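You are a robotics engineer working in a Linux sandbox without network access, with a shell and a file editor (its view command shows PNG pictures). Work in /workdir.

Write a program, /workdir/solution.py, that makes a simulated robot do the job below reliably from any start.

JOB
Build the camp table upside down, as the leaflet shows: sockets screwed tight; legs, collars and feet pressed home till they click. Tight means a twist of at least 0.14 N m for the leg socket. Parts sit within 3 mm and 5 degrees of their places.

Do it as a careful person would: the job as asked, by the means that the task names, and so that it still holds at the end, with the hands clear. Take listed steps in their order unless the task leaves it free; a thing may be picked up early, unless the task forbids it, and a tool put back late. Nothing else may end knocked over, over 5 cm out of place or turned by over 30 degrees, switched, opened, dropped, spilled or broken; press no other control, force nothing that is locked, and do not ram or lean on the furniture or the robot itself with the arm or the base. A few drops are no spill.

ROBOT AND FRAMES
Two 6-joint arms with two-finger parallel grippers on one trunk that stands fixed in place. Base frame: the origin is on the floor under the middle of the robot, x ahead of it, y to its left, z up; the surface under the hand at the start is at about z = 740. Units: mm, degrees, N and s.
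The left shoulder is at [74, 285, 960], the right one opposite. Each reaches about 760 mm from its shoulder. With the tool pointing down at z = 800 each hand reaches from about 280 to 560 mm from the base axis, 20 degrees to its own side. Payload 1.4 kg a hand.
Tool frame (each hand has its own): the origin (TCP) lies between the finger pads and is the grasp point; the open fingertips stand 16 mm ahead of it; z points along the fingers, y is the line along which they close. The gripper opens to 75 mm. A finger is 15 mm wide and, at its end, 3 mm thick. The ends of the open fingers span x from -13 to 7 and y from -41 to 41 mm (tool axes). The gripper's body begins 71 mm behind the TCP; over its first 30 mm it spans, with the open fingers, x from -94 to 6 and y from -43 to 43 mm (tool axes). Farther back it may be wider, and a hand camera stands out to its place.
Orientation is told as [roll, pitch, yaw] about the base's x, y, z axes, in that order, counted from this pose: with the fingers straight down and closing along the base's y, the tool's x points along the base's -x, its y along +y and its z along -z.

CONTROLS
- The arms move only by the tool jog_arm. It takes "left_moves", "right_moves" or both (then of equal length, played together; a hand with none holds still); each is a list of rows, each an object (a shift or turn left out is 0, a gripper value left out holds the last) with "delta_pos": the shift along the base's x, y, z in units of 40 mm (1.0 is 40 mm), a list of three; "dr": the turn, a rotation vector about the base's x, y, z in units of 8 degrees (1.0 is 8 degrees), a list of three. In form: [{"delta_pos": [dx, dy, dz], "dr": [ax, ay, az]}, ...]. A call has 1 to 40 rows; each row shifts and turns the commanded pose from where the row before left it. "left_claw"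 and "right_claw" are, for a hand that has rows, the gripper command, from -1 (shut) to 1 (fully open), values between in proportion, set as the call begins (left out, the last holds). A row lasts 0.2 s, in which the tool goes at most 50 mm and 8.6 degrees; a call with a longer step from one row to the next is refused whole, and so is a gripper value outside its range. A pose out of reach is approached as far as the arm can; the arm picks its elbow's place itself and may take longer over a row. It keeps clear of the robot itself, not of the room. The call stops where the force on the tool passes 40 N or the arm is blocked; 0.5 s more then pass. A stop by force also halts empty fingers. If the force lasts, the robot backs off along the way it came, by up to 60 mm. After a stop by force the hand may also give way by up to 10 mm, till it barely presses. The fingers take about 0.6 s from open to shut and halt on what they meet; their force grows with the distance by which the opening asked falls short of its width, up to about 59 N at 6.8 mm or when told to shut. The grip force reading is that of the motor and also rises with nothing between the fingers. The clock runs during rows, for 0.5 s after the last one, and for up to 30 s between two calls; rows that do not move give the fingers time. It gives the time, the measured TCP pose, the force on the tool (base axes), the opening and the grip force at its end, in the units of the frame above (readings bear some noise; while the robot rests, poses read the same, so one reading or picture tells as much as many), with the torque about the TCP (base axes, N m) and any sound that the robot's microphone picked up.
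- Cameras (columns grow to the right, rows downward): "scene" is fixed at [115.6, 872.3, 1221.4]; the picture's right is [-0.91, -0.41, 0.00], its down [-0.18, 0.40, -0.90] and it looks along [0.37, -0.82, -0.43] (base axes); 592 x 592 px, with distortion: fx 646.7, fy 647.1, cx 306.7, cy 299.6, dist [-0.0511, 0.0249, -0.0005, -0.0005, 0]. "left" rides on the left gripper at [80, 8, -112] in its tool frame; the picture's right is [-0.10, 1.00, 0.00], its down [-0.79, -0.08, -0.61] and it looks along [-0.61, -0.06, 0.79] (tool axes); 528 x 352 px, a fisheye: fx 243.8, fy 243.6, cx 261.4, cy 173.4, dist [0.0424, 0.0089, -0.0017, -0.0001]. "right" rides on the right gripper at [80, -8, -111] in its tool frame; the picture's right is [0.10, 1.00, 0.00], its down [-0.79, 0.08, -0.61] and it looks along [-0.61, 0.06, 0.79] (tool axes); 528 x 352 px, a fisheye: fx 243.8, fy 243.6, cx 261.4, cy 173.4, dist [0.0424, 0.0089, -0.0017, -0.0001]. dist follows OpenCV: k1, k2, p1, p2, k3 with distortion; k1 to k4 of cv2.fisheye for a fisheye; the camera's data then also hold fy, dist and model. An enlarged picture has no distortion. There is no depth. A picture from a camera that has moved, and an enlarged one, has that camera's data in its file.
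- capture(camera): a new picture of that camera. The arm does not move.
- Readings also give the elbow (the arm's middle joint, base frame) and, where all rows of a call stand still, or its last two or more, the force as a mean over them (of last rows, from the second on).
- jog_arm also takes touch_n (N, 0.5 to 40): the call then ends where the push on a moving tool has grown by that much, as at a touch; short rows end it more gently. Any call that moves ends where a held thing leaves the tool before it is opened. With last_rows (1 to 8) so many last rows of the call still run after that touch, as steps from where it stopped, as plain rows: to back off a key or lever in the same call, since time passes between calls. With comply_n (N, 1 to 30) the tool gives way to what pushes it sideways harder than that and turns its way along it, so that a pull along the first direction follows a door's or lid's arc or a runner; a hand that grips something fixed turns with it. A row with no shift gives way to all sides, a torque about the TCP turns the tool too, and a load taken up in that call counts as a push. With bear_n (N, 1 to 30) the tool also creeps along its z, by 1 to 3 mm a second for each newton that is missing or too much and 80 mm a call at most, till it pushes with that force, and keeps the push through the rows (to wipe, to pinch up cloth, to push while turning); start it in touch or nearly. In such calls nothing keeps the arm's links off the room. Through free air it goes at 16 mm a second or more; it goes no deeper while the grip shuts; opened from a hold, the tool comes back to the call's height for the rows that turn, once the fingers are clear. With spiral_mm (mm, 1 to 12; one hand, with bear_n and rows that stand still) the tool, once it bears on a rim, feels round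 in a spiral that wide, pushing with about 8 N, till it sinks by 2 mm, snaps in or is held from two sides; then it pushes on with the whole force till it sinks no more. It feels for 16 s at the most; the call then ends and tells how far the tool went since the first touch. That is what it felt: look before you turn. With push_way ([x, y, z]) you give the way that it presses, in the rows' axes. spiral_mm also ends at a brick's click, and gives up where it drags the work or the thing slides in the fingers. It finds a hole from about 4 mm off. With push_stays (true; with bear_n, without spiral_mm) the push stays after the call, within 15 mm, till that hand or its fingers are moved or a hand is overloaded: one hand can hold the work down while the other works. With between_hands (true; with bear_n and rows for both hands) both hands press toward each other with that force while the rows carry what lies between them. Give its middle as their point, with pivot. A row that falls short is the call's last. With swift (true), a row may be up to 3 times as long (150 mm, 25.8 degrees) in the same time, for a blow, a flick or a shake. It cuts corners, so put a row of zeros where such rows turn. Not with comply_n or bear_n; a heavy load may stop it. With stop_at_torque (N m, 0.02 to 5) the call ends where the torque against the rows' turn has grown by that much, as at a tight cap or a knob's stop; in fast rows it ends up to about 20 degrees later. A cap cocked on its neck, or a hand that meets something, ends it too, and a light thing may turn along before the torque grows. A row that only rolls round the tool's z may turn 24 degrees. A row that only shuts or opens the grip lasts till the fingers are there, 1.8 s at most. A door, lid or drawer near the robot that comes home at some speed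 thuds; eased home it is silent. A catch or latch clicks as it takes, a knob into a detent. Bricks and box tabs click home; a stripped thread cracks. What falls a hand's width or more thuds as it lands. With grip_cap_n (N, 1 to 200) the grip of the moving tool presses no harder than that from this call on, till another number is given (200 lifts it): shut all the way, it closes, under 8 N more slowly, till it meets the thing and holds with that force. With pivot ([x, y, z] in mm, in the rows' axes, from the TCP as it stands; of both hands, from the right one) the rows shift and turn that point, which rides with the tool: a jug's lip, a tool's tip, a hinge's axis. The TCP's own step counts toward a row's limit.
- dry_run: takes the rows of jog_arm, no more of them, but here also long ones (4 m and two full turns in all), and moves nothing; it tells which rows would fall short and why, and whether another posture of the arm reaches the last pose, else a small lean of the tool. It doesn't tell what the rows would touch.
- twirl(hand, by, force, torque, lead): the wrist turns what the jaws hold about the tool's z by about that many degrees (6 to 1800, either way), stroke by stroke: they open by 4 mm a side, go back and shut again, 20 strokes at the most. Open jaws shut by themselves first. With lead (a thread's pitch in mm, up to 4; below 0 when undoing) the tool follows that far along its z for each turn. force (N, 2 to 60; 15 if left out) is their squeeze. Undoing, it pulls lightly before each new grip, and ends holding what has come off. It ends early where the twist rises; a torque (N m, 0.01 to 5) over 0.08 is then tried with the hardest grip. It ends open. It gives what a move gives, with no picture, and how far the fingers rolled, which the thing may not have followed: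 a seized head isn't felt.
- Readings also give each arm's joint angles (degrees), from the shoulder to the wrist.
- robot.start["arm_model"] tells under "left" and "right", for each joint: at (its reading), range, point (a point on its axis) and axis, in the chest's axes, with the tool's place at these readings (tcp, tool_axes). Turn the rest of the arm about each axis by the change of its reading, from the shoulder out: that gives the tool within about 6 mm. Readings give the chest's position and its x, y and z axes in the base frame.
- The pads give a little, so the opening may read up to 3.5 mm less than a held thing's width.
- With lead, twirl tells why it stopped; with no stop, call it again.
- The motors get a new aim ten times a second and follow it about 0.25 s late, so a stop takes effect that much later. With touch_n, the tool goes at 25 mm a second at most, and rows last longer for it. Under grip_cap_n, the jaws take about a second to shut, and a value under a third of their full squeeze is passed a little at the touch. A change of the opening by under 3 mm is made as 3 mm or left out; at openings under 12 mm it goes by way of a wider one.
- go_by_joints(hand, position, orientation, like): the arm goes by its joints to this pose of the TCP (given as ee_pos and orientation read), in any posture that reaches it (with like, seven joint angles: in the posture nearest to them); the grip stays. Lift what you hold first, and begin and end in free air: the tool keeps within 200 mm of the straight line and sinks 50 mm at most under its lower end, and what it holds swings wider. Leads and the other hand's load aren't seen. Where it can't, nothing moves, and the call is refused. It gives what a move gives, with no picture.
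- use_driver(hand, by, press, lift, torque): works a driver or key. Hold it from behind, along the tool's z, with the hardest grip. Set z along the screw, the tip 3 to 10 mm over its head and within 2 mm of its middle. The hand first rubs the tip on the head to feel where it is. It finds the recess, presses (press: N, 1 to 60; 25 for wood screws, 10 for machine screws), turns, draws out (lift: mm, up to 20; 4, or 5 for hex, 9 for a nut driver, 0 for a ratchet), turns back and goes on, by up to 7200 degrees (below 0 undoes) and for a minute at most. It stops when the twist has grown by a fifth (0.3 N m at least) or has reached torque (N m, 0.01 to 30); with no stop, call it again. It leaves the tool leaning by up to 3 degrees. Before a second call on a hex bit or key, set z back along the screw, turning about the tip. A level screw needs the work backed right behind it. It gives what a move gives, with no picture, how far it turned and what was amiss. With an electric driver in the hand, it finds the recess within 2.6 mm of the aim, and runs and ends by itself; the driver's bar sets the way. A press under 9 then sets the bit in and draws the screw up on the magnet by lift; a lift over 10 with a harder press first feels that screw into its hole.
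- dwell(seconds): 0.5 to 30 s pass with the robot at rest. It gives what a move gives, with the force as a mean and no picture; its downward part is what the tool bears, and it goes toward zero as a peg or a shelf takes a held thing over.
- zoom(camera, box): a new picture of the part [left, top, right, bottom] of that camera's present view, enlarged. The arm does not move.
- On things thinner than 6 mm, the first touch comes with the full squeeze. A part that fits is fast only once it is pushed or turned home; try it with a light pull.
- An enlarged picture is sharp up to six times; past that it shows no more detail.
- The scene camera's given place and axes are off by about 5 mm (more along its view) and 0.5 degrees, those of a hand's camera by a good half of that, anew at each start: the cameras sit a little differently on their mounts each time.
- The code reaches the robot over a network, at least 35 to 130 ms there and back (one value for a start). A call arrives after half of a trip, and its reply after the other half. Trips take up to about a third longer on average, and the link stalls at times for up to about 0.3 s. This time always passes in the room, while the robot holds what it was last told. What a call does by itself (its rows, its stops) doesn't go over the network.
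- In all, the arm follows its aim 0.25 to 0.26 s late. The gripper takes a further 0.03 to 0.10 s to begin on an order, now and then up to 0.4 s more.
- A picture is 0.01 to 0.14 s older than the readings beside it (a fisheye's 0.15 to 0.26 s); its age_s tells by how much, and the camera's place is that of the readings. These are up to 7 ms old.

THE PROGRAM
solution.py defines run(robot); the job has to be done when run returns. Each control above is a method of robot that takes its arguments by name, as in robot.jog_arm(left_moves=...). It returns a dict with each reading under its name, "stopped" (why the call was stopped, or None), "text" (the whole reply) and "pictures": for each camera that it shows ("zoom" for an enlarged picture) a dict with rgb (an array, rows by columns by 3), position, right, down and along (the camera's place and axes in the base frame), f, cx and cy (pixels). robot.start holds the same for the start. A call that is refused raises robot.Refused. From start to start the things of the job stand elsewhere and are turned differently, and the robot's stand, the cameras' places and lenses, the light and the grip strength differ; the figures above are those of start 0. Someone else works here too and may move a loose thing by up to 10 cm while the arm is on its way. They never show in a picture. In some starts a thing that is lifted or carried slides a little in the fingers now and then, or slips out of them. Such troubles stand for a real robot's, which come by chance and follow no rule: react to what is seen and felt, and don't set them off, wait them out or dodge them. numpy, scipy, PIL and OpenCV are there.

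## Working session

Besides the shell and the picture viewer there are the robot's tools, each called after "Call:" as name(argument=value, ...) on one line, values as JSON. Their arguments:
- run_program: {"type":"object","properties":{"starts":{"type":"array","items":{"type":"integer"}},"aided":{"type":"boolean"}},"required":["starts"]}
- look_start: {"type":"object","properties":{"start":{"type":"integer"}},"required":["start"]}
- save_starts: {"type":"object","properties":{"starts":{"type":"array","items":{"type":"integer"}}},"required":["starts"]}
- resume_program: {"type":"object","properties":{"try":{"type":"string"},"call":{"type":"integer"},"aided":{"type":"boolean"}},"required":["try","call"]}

Start 0 reads:
clock: 0.0
left_ee_pos: [273.1, 23.4, 966.0]
left_orientation: [-0.1, -0.5, -0.2]
left_force: [-0.7, 0.2, 0.8]
left_moment: [0.03, -0.01, 0.01]
left_grip_width: 74.9
left_finger_force: 0.1
left_joint angles: [47.2, 23.2, 0.0, 79.7, 76.7, 90.2, 47.0]
left_elbow: [144.0, 209.0, 1203.1]
right_ee_pos: [300.7, -254.8, 1030.1]
right_orientation: [0.4, 0.1, 0.0]
right_force: [-0.5, -0.2, -0.3]
right_moment: [0.01, 0.01, 0.0]
right_grip_width: 74.9
right_finger_force: 0.0
right_joint angles: [8.8, 4.4, 0.0, 88.5, 87.0, 89.5, 8.8]
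right_elbow: [100.0, -294.0, 1222.9]
chest position: [0.1, 0.0, 960.0]
chest axes: [[1.0, 0.0, 0.0], [0.0, 1.0, 0.0], [0.0, 0.0, 1.0]]
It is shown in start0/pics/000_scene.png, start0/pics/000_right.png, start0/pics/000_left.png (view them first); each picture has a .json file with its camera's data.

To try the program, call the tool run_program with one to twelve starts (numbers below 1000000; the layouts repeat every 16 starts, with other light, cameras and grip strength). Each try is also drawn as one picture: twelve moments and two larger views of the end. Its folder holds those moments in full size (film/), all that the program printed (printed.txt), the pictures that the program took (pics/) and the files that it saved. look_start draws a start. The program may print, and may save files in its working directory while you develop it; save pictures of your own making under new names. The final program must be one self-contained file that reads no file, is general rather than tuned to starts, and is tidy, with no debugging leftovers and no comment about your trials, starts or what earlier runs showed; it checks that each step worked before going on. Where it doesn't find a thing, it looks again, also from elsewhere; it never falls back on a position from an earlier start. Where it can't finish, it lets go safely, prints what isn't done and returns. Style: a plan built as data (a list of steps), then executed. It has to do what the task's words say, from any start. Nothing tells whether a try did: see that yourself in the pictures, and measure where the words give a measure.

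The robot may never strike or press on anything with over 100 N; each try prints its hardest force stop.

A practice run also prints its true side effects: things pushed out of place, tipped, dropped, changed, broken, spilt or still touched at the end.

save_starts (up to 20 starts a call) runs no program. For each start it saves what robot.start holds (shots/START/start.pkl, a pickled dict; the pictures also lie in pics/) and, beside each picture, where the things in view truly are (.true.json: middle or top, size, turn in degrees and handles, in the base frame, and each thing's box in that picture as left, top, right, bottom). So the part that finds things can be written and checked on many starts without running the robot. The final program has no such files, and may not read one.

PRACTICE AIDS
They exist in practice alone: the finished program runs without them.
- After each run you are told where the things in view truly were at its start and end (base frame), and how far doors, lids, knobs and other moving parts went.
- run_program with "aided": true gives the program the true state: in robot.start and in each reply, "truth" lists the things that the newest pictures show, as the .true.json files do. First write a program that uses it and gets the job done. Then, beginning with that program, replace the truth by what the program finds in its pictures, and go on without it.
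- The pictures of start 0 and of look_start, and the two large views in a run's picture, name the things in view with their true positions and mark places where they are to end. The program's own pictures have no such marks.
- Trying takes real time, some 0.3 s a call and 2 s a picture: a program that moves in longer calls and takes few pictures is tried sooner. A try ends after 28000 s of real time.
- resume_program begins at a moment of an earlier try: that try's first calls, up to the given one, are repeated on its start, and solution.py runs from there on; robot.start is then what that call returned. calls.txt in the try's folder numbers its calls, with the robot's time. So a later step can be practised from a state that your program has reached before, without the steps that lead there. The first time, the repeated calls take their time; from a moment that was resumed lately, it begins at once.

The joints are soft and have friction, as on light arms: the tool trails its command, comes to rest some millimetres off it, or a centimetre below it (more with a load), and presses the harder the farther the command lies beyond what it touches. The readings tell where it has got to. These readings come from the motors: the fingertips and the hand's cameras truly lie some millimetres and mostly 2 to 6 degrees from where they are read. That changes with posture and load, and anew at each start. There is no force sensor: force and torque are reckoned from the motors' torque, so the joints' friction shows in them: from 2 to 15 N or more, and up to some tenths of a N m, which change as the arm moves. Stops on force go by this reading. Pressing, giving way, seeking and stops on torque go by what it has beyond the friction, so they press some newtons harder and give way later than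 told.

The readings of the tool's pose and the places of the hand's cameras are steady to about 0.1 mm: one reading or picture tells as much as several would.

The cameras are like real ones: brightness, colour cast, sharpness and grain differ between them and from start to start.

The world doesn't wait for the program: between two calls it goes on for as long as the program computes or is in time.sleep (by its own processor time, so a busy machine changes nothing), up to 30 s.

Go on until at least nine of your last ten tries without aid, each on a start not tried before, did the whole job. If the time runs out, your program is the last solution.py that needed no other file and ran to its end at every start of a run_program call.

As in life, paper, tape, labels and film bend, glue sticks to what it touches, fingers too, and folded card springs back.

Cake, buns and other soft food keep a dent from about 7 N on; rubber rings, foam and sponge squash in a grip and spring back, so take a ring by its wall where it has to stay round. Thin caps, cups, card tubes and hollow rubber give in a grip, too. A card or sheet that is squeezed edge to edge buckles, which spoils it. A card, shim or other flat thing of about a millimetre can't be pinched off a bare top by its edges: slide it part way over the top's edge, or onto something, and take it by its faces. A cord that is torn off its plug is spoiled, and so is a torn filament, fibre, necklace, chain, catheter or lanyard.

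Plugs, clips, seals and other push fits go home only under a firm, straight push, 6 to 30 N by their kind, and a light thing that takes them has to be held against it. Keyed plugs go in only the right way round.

```bash
cd /workdir; ls -laR . | head -50; for f in start0/pics/*.json; do echo $f; cat $f; echo; done; nproc; free -g; python3 -c "import cv2, scipy, numpy; print(cv2.__version__, scipy.__version__, numpy.__version__)"
```

```text
.:
total 16
drwxr-xr-x  4 agent agent 4096 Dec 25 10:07 .
drwxr-xr-x 22 root  root  4096 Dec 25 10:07 ..
drwxr-xr-x  2 agent agent 4096 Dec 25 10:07 pics
drwxr-xr-x  3 agent agent 4096 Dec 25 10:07 start0

./pics:
total 8
drwxr-xr-x 2 agent agent 4096 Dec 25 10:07 .
drwxr-xr-x 4 agent agent 4096 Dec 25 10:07 ..

./start0:
total 12
drwxr-xr-x 3 agent agent 4096 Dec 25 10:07 .
drwxr-xr-x 4 agent agent 4096 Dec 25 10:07 ..
drwxr-xr-x 2 agent agent 4096 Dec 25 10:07 pics

./start0/pics:
total 1004
drwxr-xr-x 2 agent agent   4096 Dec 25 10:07 .
drwxr-xr-x 3 agent agent   4096 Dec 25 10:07 ..
-rw-r--r-- 1 agent agent    273 Jan  1  1970 000_left.json
-rw-r--r-- 1 agent agent 291630 Jan  1  1970 000_left.png
-rw-r--r-- 1 agent agent    273 Jan  1  1970 000_right.json
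-rw-r--r-- 1 agent agent 242930 Jan  1  1970 000_right.png
-rw-r--r-- 1 agent agent    275 Jan  1  1970 000_scene.json
-rw-r--r-- 1 agent agent 465064 Jan  1  1970 000_scene.png
start0/pics/000_left.json
{"position": [193.3, 30.2, 1077.7], "right": [0.0994, 0.995, -0.0016], "down": [0.7828, -0.0772, 0.6175], "along": [0.6143, -0.0627, -0.7866], "f": 243.8, "cx": 261.4, "cy": 173.4, "fy": 243.6, "dist": [0.0424, 0.0089, -0.0017, -0.0001], "model": "fisheye", "age_s": 0.168}
start0/pics/000_right.json
{"position": [219.8, -263.8, 1141.7], "right": [-0.0986, 0.9951, 0.0079], "down": [0.7886, 0.0733, 0.6105], "along": [0.6069, 0.0664, -0.792], "f": 243.8, "cx": 261.4, "cy": 173.4, "fy": 243.6, "dist": [0.0424, 0.0089, -0.0017, -0.0001], "model": "fisheye", "age_s": 0.178}
start0/pics/000_scene.json
{"position": [115.6, 872.3, 1221.4], "right": [-0.914, -0.4058, 0.0], "down": [-0.1765, 0.3976, -0.9004], "along": [0.3654, -0.8229, -0.435], "f": 646.7, "cx": 306.7, "cy": 299.6, "fy": 647.1, "dist": [-0.0511, 0.0249, -0.0005, -0.0005, 0], "model": "radial", "age_s": 0.079}
2
               total        used        free      shared  buff/cache   available
Mem:               3           0           3           0           0           3
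Swap:              0           0           0
4.12.0 1.16.1 2.3.5
```

View /workdir/start0/pics/000_scene.png

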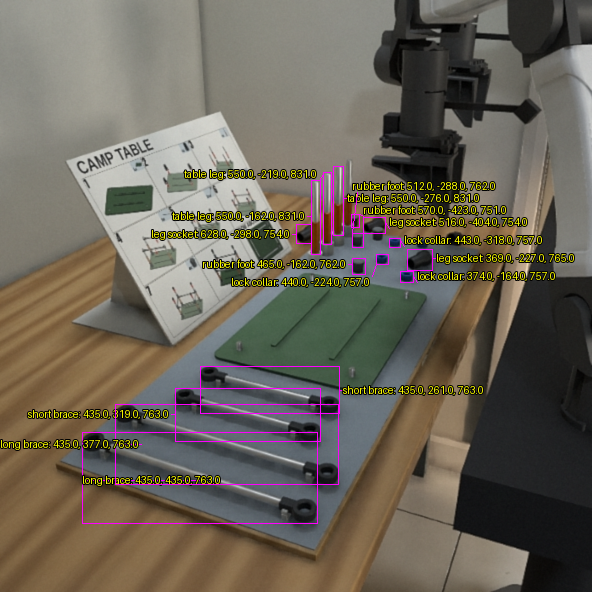

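View /workdir/start0/pics/000_right.png

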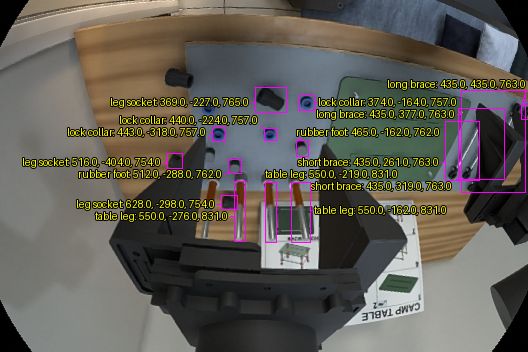

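View /workdir/start0/pics/000_left.png

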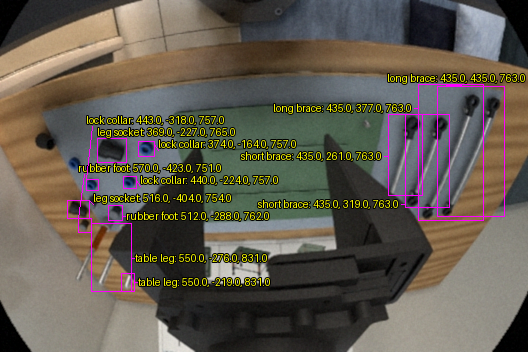

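Call:
save_starts(starts=[0,1,2,3,4,5,6,7,8,9,10,11,12,13,14,15])

```text
shots/0: start.pkl, pics/000_scene.true.json, pics/000_right.true.json, pics/000_left.true.json
shots/1: start.pkl, pics/000_scene.true.json, pics/000_right.true.json, pics/000_left.true.json
shots/2: start.pkl, pics/000_scene.true.json, pics/000_right.true.json, pics/000_left.true.json
shots/3: start.pkl, pics/000_scene.true.json, pics/000_right.true.json, pics/000_left.true.json
shots/4: start.pkl, pics/000_scene.true.json, pics/000_right.true.json, pics/000_left.true.json
shots/5: start.pkl, pics/000_scene.true.json, pics/000_right.true.json, pics/000_left.true.json
shots/6: start.pkl, pics/000_scene.true.json, pics/000_right.true.json, pics/000_left.true.json
shots/7: start.pkl, pics/000_scene.true.json, pics/000_right.true.json, pics/000_left.true.json
shots/8: start.pkl, pics/000_scene.true.json, pics/000_right.true.json, pics/000_left.true.json
shots/9: start.pkl, pics/000_scene.true.json, pics/000_right.true.json, pics/000_left.true.json
shots/10: start.pkl, pics/000_scene.true.json, pics/000_right.true.json, pics/000_left.true.json
shots/11: start.pkl, pics/000_scene.true.json, pics/000_right.true.json, pics/000_left.true.json
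shots/12: start.pkl, pics/000_scene.true.json, pics/000_right.true.json, pics/000_left.true.json
shots/13: start.pkl, pics/000_scene.true.json, pics/000_right.true.json, pics/000_left.true.json
shots/14: start.pkl, pics/000_scene.true.json, pics/000_right.true.json, pics/000_left.true.json
shots/15: start.pkl, pics/000_scene.true.json, pics/000_right.true.json, pics/000_left.true.json
```

Call:
look_start(start=1)

```text
clock: 0.0
left_ee_pos: [272.9, 16.3, 964.6]
left_orientation: [0.2, -0.2, -0.1]
left_force: [0.5, 0.6, 0.7]
left_moment: [0.02, 0.0, 0.04]
left_grip_width: 75.0
left_finger_force: 0.1
left_joint angles: [48.0, 24.8, 0.0, 77.7, 77.5, 90.3, 47.8]
left_elbow: [148.0, 203.0, 1200.2]
right_ee_pos: [315.5, -239.3, 965.1]
right_orientation: [-0.1, -0.2, -0.1]
right_force: [0.1, 0.3, 0.6]
right_moment: [-0.01, 0.01, 0.05]
right_grip_width: 75.0
right_finger_force: 0.1
right_joint angles: [11.5, 7.2, 0.0, 100.3, 72.3, 90.2, 11.6]
right_elbow: [112.2, -288.9, 1222.2]
chest position: [0.0, -0.0, 959.9]
chest axes: [[1.0, 0.0, 0.0], [0.0, 1.0, 0.0], [0.0, 0.0, 1.0]]
pictures: runs/002_start1/pics/000_scene.png, runs/002_start1/pics/000_right.png, runs/002_start1/pics/000_left.png
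```

```bash
cd /workdir; ls shots/0 shots/0/pics; for f in shots/0/pics/*.true.json; do echo $f; cat $f; echo; done; python3 -c "
import pickle
d=pickle.load(open('shots/0/start.pkl','rb'))
for k,v in d.items():
    if k=='pictures':
        for c,p in v.items(): print(c,{a:(b if a!='rgb' else b.shape) for a,b in p.items()})
    else: print(k,repr(v))
"
```

```text
shots/0:
pics
start.pkl

shots/0/pics:
000_left.json
000_left.png
000_left.true.json
000_right.json
000_right.png
000_right.true.json
000_scene.json
000_scene.png
000_scene.true.json
shots/0/pics/000_left.true.json
{"time_s": 0.0, "things": [{"name": "long brace", "centre": [435.0, 435.0, 763.0], "size": [284.0, 24.0, 10.0], "yaw": 0.0, "tilt": 0, "foot_top_z": [758.0, 768.0], "box": [437, 86, 504, 216]}, {"name": "short brace", "centre": [435.0, 319.0, 763.0], "size": [194.0, 24.0, 10.0], "yaw": 0.0, "tilt": 0, "foot_top_z": [758.0, 768.0], "box": [405, 114, 449, 207]}, {"name": "long brace", "centre": [435.0, 377.0, 763.0], "size": [284.0, 24.0, 10.0], "yaw": 0.0, "tilt": 0, "foot_top_z": [758.0, 768.0], "box": [418, 84, 483, 220]}, {"name": "short brace", "centre": [435.0, 261.0, 763.0], "size": [194.0, 24.0, 10.0], "yaw": 0.0, "tilt": 0, "foot_top_z": [758.0, 768.0], "box": [388, 114, 422, 195]}, {"name": "leg socket", "centre": [369.0, -227.0, 765.0], "size": [30.0, 30.0, 40.0], "yaw": 128.0, "tilt": 96, "foot_top_z": [744.0, 785.0], "box": [97, 138, 126, 162]}, {"name": "table leg", "centre": [550.0, -162.0, 831.0], "size": [16.0, 16.0, 160.0], "yaw": -90.0, "tilt": 0, "foot_top_z": [751.0, 911.0]}, {"name": "lock collar", "centre": [374.0, -164.0, 757.0], "size": [22.0, 22.0, 12.0], "yaw": 56.0, "tilt": 0, "foot_top_z": [751.0, 763.0], "box": [138, 141, 154, 156]}, {"name": "rubber foot", "centre": [465.0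, -162.0, 762.0], "size": [23.0, 23.0, 23.0], "yaw": -90.0, "tilt": 0, "foot_top_z": [751.0, 774.0]}, {"name": "leg socket", "centre": [516.0, -404.0, 754.0], "size": [30.0, 30.0, 40.0], "yaw": 124.0, "tilt": 96, "foot_top_z": [733.0, 774.0], "box": [67, 200, 89, 218]}, {"name": "table leg", "centre": [550.0, -219.0, 831.0], "size": [16.0, 16.0, 160.0], "yaw": -90.0, "tilt": 0, "foot_top_z": [751.0, 911.0], "box": [121, 273, 134, 291]}, {"name": "lock collar", "centre": [440.0, -224.0, 757.0], "size": [22.0, 22.0, 12.0], "yaw": 167.0, "tilt": 0, "foot_top_z": [751.0, 763.0], "box": [123, 176, 136, 188]}, {"name": "rubber foot", "centre": [570.0, -423.0, 751.0], "size": [23.0, 23.0, 23.0], "yaw": -133.0, "tilt": 0, "foot_top_z": [740.0, 763.0], "box": [78, 218, 91, 232]}, {"name": "leg socket", "centre": [628.0, -298.0, 754.0], "size": [30.0, 30.0, 40.0], "yaw": -20.0, "tilt": 96, "foot_top_z": [733.0, 774.0]}, {"name": "table leg", "centre": [550.0, -276.0, 831.0], "size": [16.0, 16.0, 160.0], "yaw": -90.0, "tilt": 0, "foot_top_z": [751.0, 911.0], "box": [91, 223, 131, 291]}, {"name": "lock collar", "centre": [443.0, -318.0, 757.0], "size": [22.0, 22.0, 12.0], "yaw": 43.0, "tilt": 0, "foot_top_z": [751.0, 763.0], "box": [86, 179, 98, 190]}, {"name": "rubber foot", "centre": [512.0, -288.0, 762.0], "size": [23.0, 23.0, 23.0], "yaw": -141.0, "tilt": 0, "foot_top_z": [751.0, 774.0], "box": [108, 205, 122, 220]}]}
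shots/0/pics/000_right.true.json
{"time_s": 0.0, "things": [{"name": "long brace", "centre": [435.0, 435.0, 763.0], "size": [284.0, 24.0, 10.0], "yaw": 0.0, "tilt": 0, "foot_top_z": [758.0, 768.0], "box": [521, 105, 532, 119]}, {"name": "short brace", "centre": [435.0, 319.0, 763.0], "size": [194.0, 24.0, 10.0], "yaw": 0.0, "tilt": 0, "foot_top_z": [758.0, 768.0], "box": [458, 108, 504, 179]}, {"name": "long brace", "centre": [435.0, 377.0, 763.0], "size": [284.0, 24.0, 10.0], "yaw": 0.0, "tilt": 0, "foot_top_z": [758.0, 768.0], "box": [461, 90, 525, 192]}, {"name": "short brace", "centre": [435.0, 261.0, 763.0], "size": [194.0, 24.0, 10.0], "yaw": 0.0, "tilt": 0, "foot_top_z": [758.0, 768.0], "box": [445, 121, 479, 180]}, {"name": "leg socket", "centre": [369.0, -227.0, 765.0], "size": [30.0, 30.0, 40.0], "yaw": 128.0, "tilt": 96, "foot_top_z": [744.0, 785.0], "box": [255, 87, 286, 112]}, {"name": "table leg", "centre": [550.0, -162.0, 831.0], "size": [16.0, 16.0, 160.0], "yaw": -90.0, "tilt": 0, "foot_top_z": [751.0, 911.0], "box": [291, 182, 310, 242]}, {"name": "lock collar", "centre": [374.0, -164.0, 757.0], "size": [22.0, 22.0, 12.0], "yaw": 56.0, "tilt": 0, "foot_top_z": [751.0, 763.0], "box": [299, 95, 314, 110]}, {"name": "rubber foot", "centre": [465.0, -162.0, 762.0], "size": [23.0, 23.0, 23.0], "yaw": -90.0, "tilt": 0, "foot_top_z": [751.0, 774.0], "box": [296, 140, 308, 156]}, {"name": "leg socket", "centre": [516.0, -404.0, 754.0], "size": [30.0, 30.0, 40.0], "yaw": 124.0, "tilt": 96, "foot_top_z": [733.0, 774.0], "box": [167, 153, 182, 168]}, {"name": "table leg", "centre": [550.0, -219.0, 831.0], "size": [16.0, 16.0, 160.0], "yaw": -90.0, "tilt": 0, "foot_top_z": [751.0, 911.0], "box": [265, 182, 276, 242]}, {"name": "lock collar", "centre": [440.0, -224.0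, 757.0], "size": [22.0, 22.0, 12.0], "yaw": 167.0, "tilt": 0, "foot_top_z": [751.0, 763.0], "box": [264, 128, 276, 140]}, {"name": "rubber foot", "centre": [570.0, -423.0, 751.0], "size": [23.0, 23.0, 23.0], "yaw": -133.0, "tilt": 0, "foot_top_z": [740.0, 763.0]}, {"name": "leg socket", "centre": [628.0, -298.0, 754.0], "size": [30.0, 30.0, 40.0], "yaw": -20.0, "tilt": 96, "foot_top_z": [733.0, 774.0], "box": [221, 195, 237, 209]}, {"name": "table leg", "centre": [550.0, -276.0, 831.0], "size": [16.0, 16.0, 160.0], "yaw": -90.0, "tilt": 0, "foot_top_z": [751.0, 911.0], "box": [234, 181, 245, 241]}, {"name": "lock collar", "centre": [443.0, -318.0, 757.0], "size": [22.0, 22.0, 12.0], "yaw": 43.0, "tilt": 0, "foot_top_z": [751.0, 763.0], "box": [212, 127, 225, 141]}, {"name": "rubber foot", "centre": [512.0, -288.0, 762.0], "size": [23.0, 23.0, 23.0], "yaw": -141.0, "tilt": 0, "foot_top_z": [751.0, 774.0], "box": [228, 159, 241, 173]}]}
shots/0/pics/000_scene.true.json
{"time_s": 0.0, "things": [{"name": "long brace", "centre": [435.0, 435.0, 763.0], "size": [284.0, 24.0, 10.0], "yaw": 0.0, "tilt": 0, "foot_top_z": [758.0, 768.0], "box": [82, 432, 317, 523]}, {"name": "short brace", "centre": [435.0, 319.0, 763.0], "size": [194.0, 24.0, 10.0], "yaw": 0.0, "tilt": 0, "foot_top_z": [758.0, 768.0], "box": [175, 388, 320, 441]}, {"name": "long brace", "centre": [435.0, 377.0, 763.0], "size": [284.0, 24.0, 10.0], "yaw": 0.0, "tilt": 0, "foot_top_z": [758.0, 768.0], "box": [115, 404, 338, 484]}, {"name": "short brace", "centre": [435.0, 261.0, 763.0], "size": [194.0, 24.0, 10.0], "yaw": 0.0, "tilt": 0, "foot_top_z": [758.0, 768.0], "box": [200, 366, 339, 413]}, {"name": "leg socket", "centre": [369.0, -227.0, 765.0], "size": [30.0, 30.0, 40.0], "yaw": 128.0, "tilt": 96, "foot_top_z":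 [744.0, 785.0], "box": [407, 249, 432, 270]}, {"name": "table leg", "centre": [550.0, -162.0, 831.0], "size": [16.0, 16.0, 160.0], "yaw": -90.0, "tilt": 0, "foot_top_z": [751.0, 911.0], "box": [311, 180, 320, 254]}, {"name": "lock collar", "centre": [374.0, -164.0, 757.0], "size": [22.0, 22.0, 12.0], "yaw": 56.0, "tilt": 0, "foot_top_z": [751.0, 763.0], "box": [400, 271, 413, 282]}, {"name": "rubber foot", "centre": [465.0, -162.0, 762.0], "size": [23.0, 23.0, 23.0], "yaw": -90.0, "tilt": 0, "foot_top_z": [751.0, 774.0], "box": [352, 258, 365, 274]}, {"name": "leg socket", "centre": [516.0, -404.0, 754.0], "size": [30.0, 30.0, 40.0], "yaw": 124.0, "tilt": 96, "foot_top_z": [733.0, 774.0], "box": [363, 217, 385, 233]}, {"name": "table leg", "centre": [550.0, -219.0, 831.0], "size": [16.0, 16.0, 160.0], "yaw": -90.0, "tilt": 0, "foot_top_z": [751.0, 911.0], "box": [323, 172, 331, 244]}, {"name": "lock collar", "centre": [440.0, -224.0, 757.0], "size": [22.0, 22.0, 12.0], "yaw": 167.0, "tilt": 0, "foot_top_z": [751.0, 763.0], "box": [376, 254, 388, 264]}, {"name": "rubber foot", "centre": [570.0, -423.0, 751.0], "size": [23.0, 23.0, 23.0], "yaw": -133.0, "tilt": 0, "foot_top_z": [740.0, 763.0], "box": [351, 214, 359, 227]}, {"name": "leg socket", "centre": [628.0, -298.0, 754.0], "size": [30.0, 30.0, 40.0], "yaw": -20.0, "tilt": 96, "foot_top_z": [733.0, 774.0], "box": [296, 224, 311, 243]}, {"name": "table leg", "centre": [550.0, -276.0, 831.0], "size": [16.0, 16.0, 160.0], "yaw": -90.0, "tilt": 0, "foot_top_z": [751.0, 911.0], "box": [333, 166, 343, 235]}, {"name": "lock collar", "centre": [443.0, -318.0, 757.0], "size": [22.0, 22.0, 12.0], "yaw": 43.0, "tilt": 0, "foot_top_z": [751.0, 763.0], "box": [389, 238, 400, 247]}, {"name": "rubber foot", "centre": [512.0, -288.0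, 762.0], "size": [23.0, 23.0, 23.0], "yaw": -141.0, "tilt": 0, "foot_top_z": [751.0, 774.0], "box": [352, 233, 363, 247]}]}
stopped None
text 'clock: 0.0\nleft_ee_pos: [273.1, 23.4, 966.0]\nleft_orientation: [-0.1, -0.5, -0.2]\nleft_force: [-0.7, 0.2, 0.8]\nleft_moment: [0.03, -0.01, 0.01]\nleft_grip_width: 74.9\nleft_finger_force: 0.1\nleft_joint angles: [47.2, 23.2, 0.0, 79.7, 76.7, 90.2, 47.0]\nleft_elbow: [144.0, 209.0, 1203.1]\nright_ee_pos: [300.7, -254.8, 1030.1]\nright_orientation: [0.4, 0.1, 0.0]\nright_force: [-0.5, -0.2, -0.3]\nright_moment: [0.01, 0.01, 0.0]\nright_grip_width: 74.9\nright_finger_force: 0.0\nright_joint angles: [8.8, 4.4, 0.0, 88.5, 87.0, 89.5, 8.8]\nright_elbow: [100.0, -294.0, 1222.9]\nchest position: [0.1, 0.0, 960.0]\nchest axes: [[1.0, 0.0, 0.0], [0.0, 1.0, 0.0], [0.0, 0.0, 1.0]]'
clock 0.0
left_ee_pos [273.1, 23.4, 966.0]
left_orientation [-0.1, -0.5, -0.2]
left_force [-0.7, 0.2, 0.8]
left_moment [0.03, -0.01, 0.01]
left_grip_width 74.9
left_finger_force 0.1
left_joint angles [47.2, 23.2, 0.0, 79.7, 76.7, 90.2, 47.0]
left_elbow [144.0, 209.0, 1203.1]
right_ee_pos [300.7, -254.8, 1030.1]
right_orientation [0.4, 0.1, 0.0]
right_force [-0.5, -0.2, -0.3]
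right_moment [0.01, 0.01, 0.0]
right_grip_width 74.9
right_finger_force 0.0
right_joint angles [8.8, 4.4, 0.0, 88.5, 87.0, 89.5, 8.8]
right_elbow [100.0, -294.0, 1222.9]
chest position [0.1, 0.0, 960.0]
chest axes [[1.0, 0.0, 0.0], [0.0, 1.0, 0.0], [0.0, 0.0, 1.0]]
scene {'position': array([ 115.6,  872.3, 1221.4]), 'right': array([-0.914 , -0.4058,  0.    ]), 'down': array([-0.1765,  0.3976, -0.9004]), 'along': array([ 0.3654, -0.8229, -0.435 ]), 'f': 646.7, 'cx': 306.7, 'cy': 299.6, 'fy': 647.1, 'dist': array([-0.0511,  0.0249, -0.0005, -0.0005,  0.    ]), 'model': 'radial', 'age_s': 0.079, 'rgb': (592, 592, 3)}
right {'position': array([ 219.8, -263.8, 1141.7]), 'right': array([-0.0986,  0.9951,  0.0079]), 'down': array([0.7886, 0.0733, 0.6105]), 'along': array([ 0.6069,  0.0664, -0.792 ]), 'f': 243.8, 'cx': 261.4, 'cy': 173.4, 'fy': 243.6, 'dist': array([ 0.0424,  0.0089, -0.0017, -0.0001]), 'model': 'fisheye', 'age_s': 0.178, 'rgb': (352, 528, 3)}
left {'position': array([ 193.3,   30.2, 1077.7]), 'right': array([ 0.0994,  0.995 , -0.0016]), 'down': array([ 0.7828, -0.0772,  0.6175]), 'along': array([ 0.6143, -0.0627, -0.7866]), 'f': 243.8, 'cx': 261.4, 'cy': 173.4, 'fy': 243.6, 'dist': array([ 0.0424,  0.0089, -0.0017, -0.0001]), 'model': 'fisheye', 'age_s': 0.168, 'rgb': (352, 528, 3)}
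arm_model {'left': {'at': [47.21, 23.15, 0.0, 79.74, 76.7, 90.24, 47.04], 'range': [[-148.0, 173.0], [-88.0, 118.0], [0.0, 0.0], [2.0, 175.0], [-88.0, 88.0], [2.0, 178.0], [-118.0, 118.0]], 'point': [[60.0, 300.0, -40.9], [73.6, 285.3, 0.0], [73.6, 285.3, 0.0], [144.1, 209.1, 242.7], [315.4, 24.0, 246.5], [342.6, -5.3, 172.8], [316.0, 23.6, 137.2]], 'axis': [[0.0, 0.0, -1.0], [0.7339, 0.6793, 0.0], [0.0, 0.0, 0.0], [0.7339, 0.6793, 0.0], [0.7339, 0.6793, 0.0], [0.6793, -0.7339, 0.007], [-0.0079, 0.0022, 1.0]], 'slides': [False, False, False, False, False, False, False], 'tcp': [273.1, 23.4, 5.9], 'tool_axes': [[-1.0, 0.0031, -0.0079], [0.0031, 1.0, -0.0022], [0.0079, -0.0022, -1.0]]}, 'right': {'at': [8.76, 4.43, 0.0, 88.55, 87.03, 89.54, 8.75], 'range': [[-148.0, 173.0], [-88.0, 118.0], [0.0, 0.0], [2.0, 175.0], [-88.0, 88.0], [2.0, 178.0], [-118.0, 118.0]], 'point': [[60.0, -300.0, -40.9], [79.8, -296.9, 0.0], [79.8, -296.9, 0.0], [99.9, -293.8, 263.2], [344.8, -256.1, 310.4], [383.9, -250.1, 236.4], [344.8, -255.9, 201.1]], 'axis': [[0.0, 0.0, 1.0], [-0.1522, 0.9883, 0.0], [0.0, 0.0, 0.0], [-0.1522, 0.9883, 0.0], [-0.1522, 0.9883, 0.0], [-0.9883, -0.1522, 0.0003], [-0.0015, 0.0078, -1.0]], 'slides': [False, False, False, False, False, False, False], 'tcp': [300.6, -254.8, 70.2], 'tool_axes': [[-1.0, 0.0, 0.0015], [0.0, 1.0, 0.0078], [-0.0015, 0.0078, -1.0]]}}
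```

View /workdir/runs/002_start1/pics/000_scene.png

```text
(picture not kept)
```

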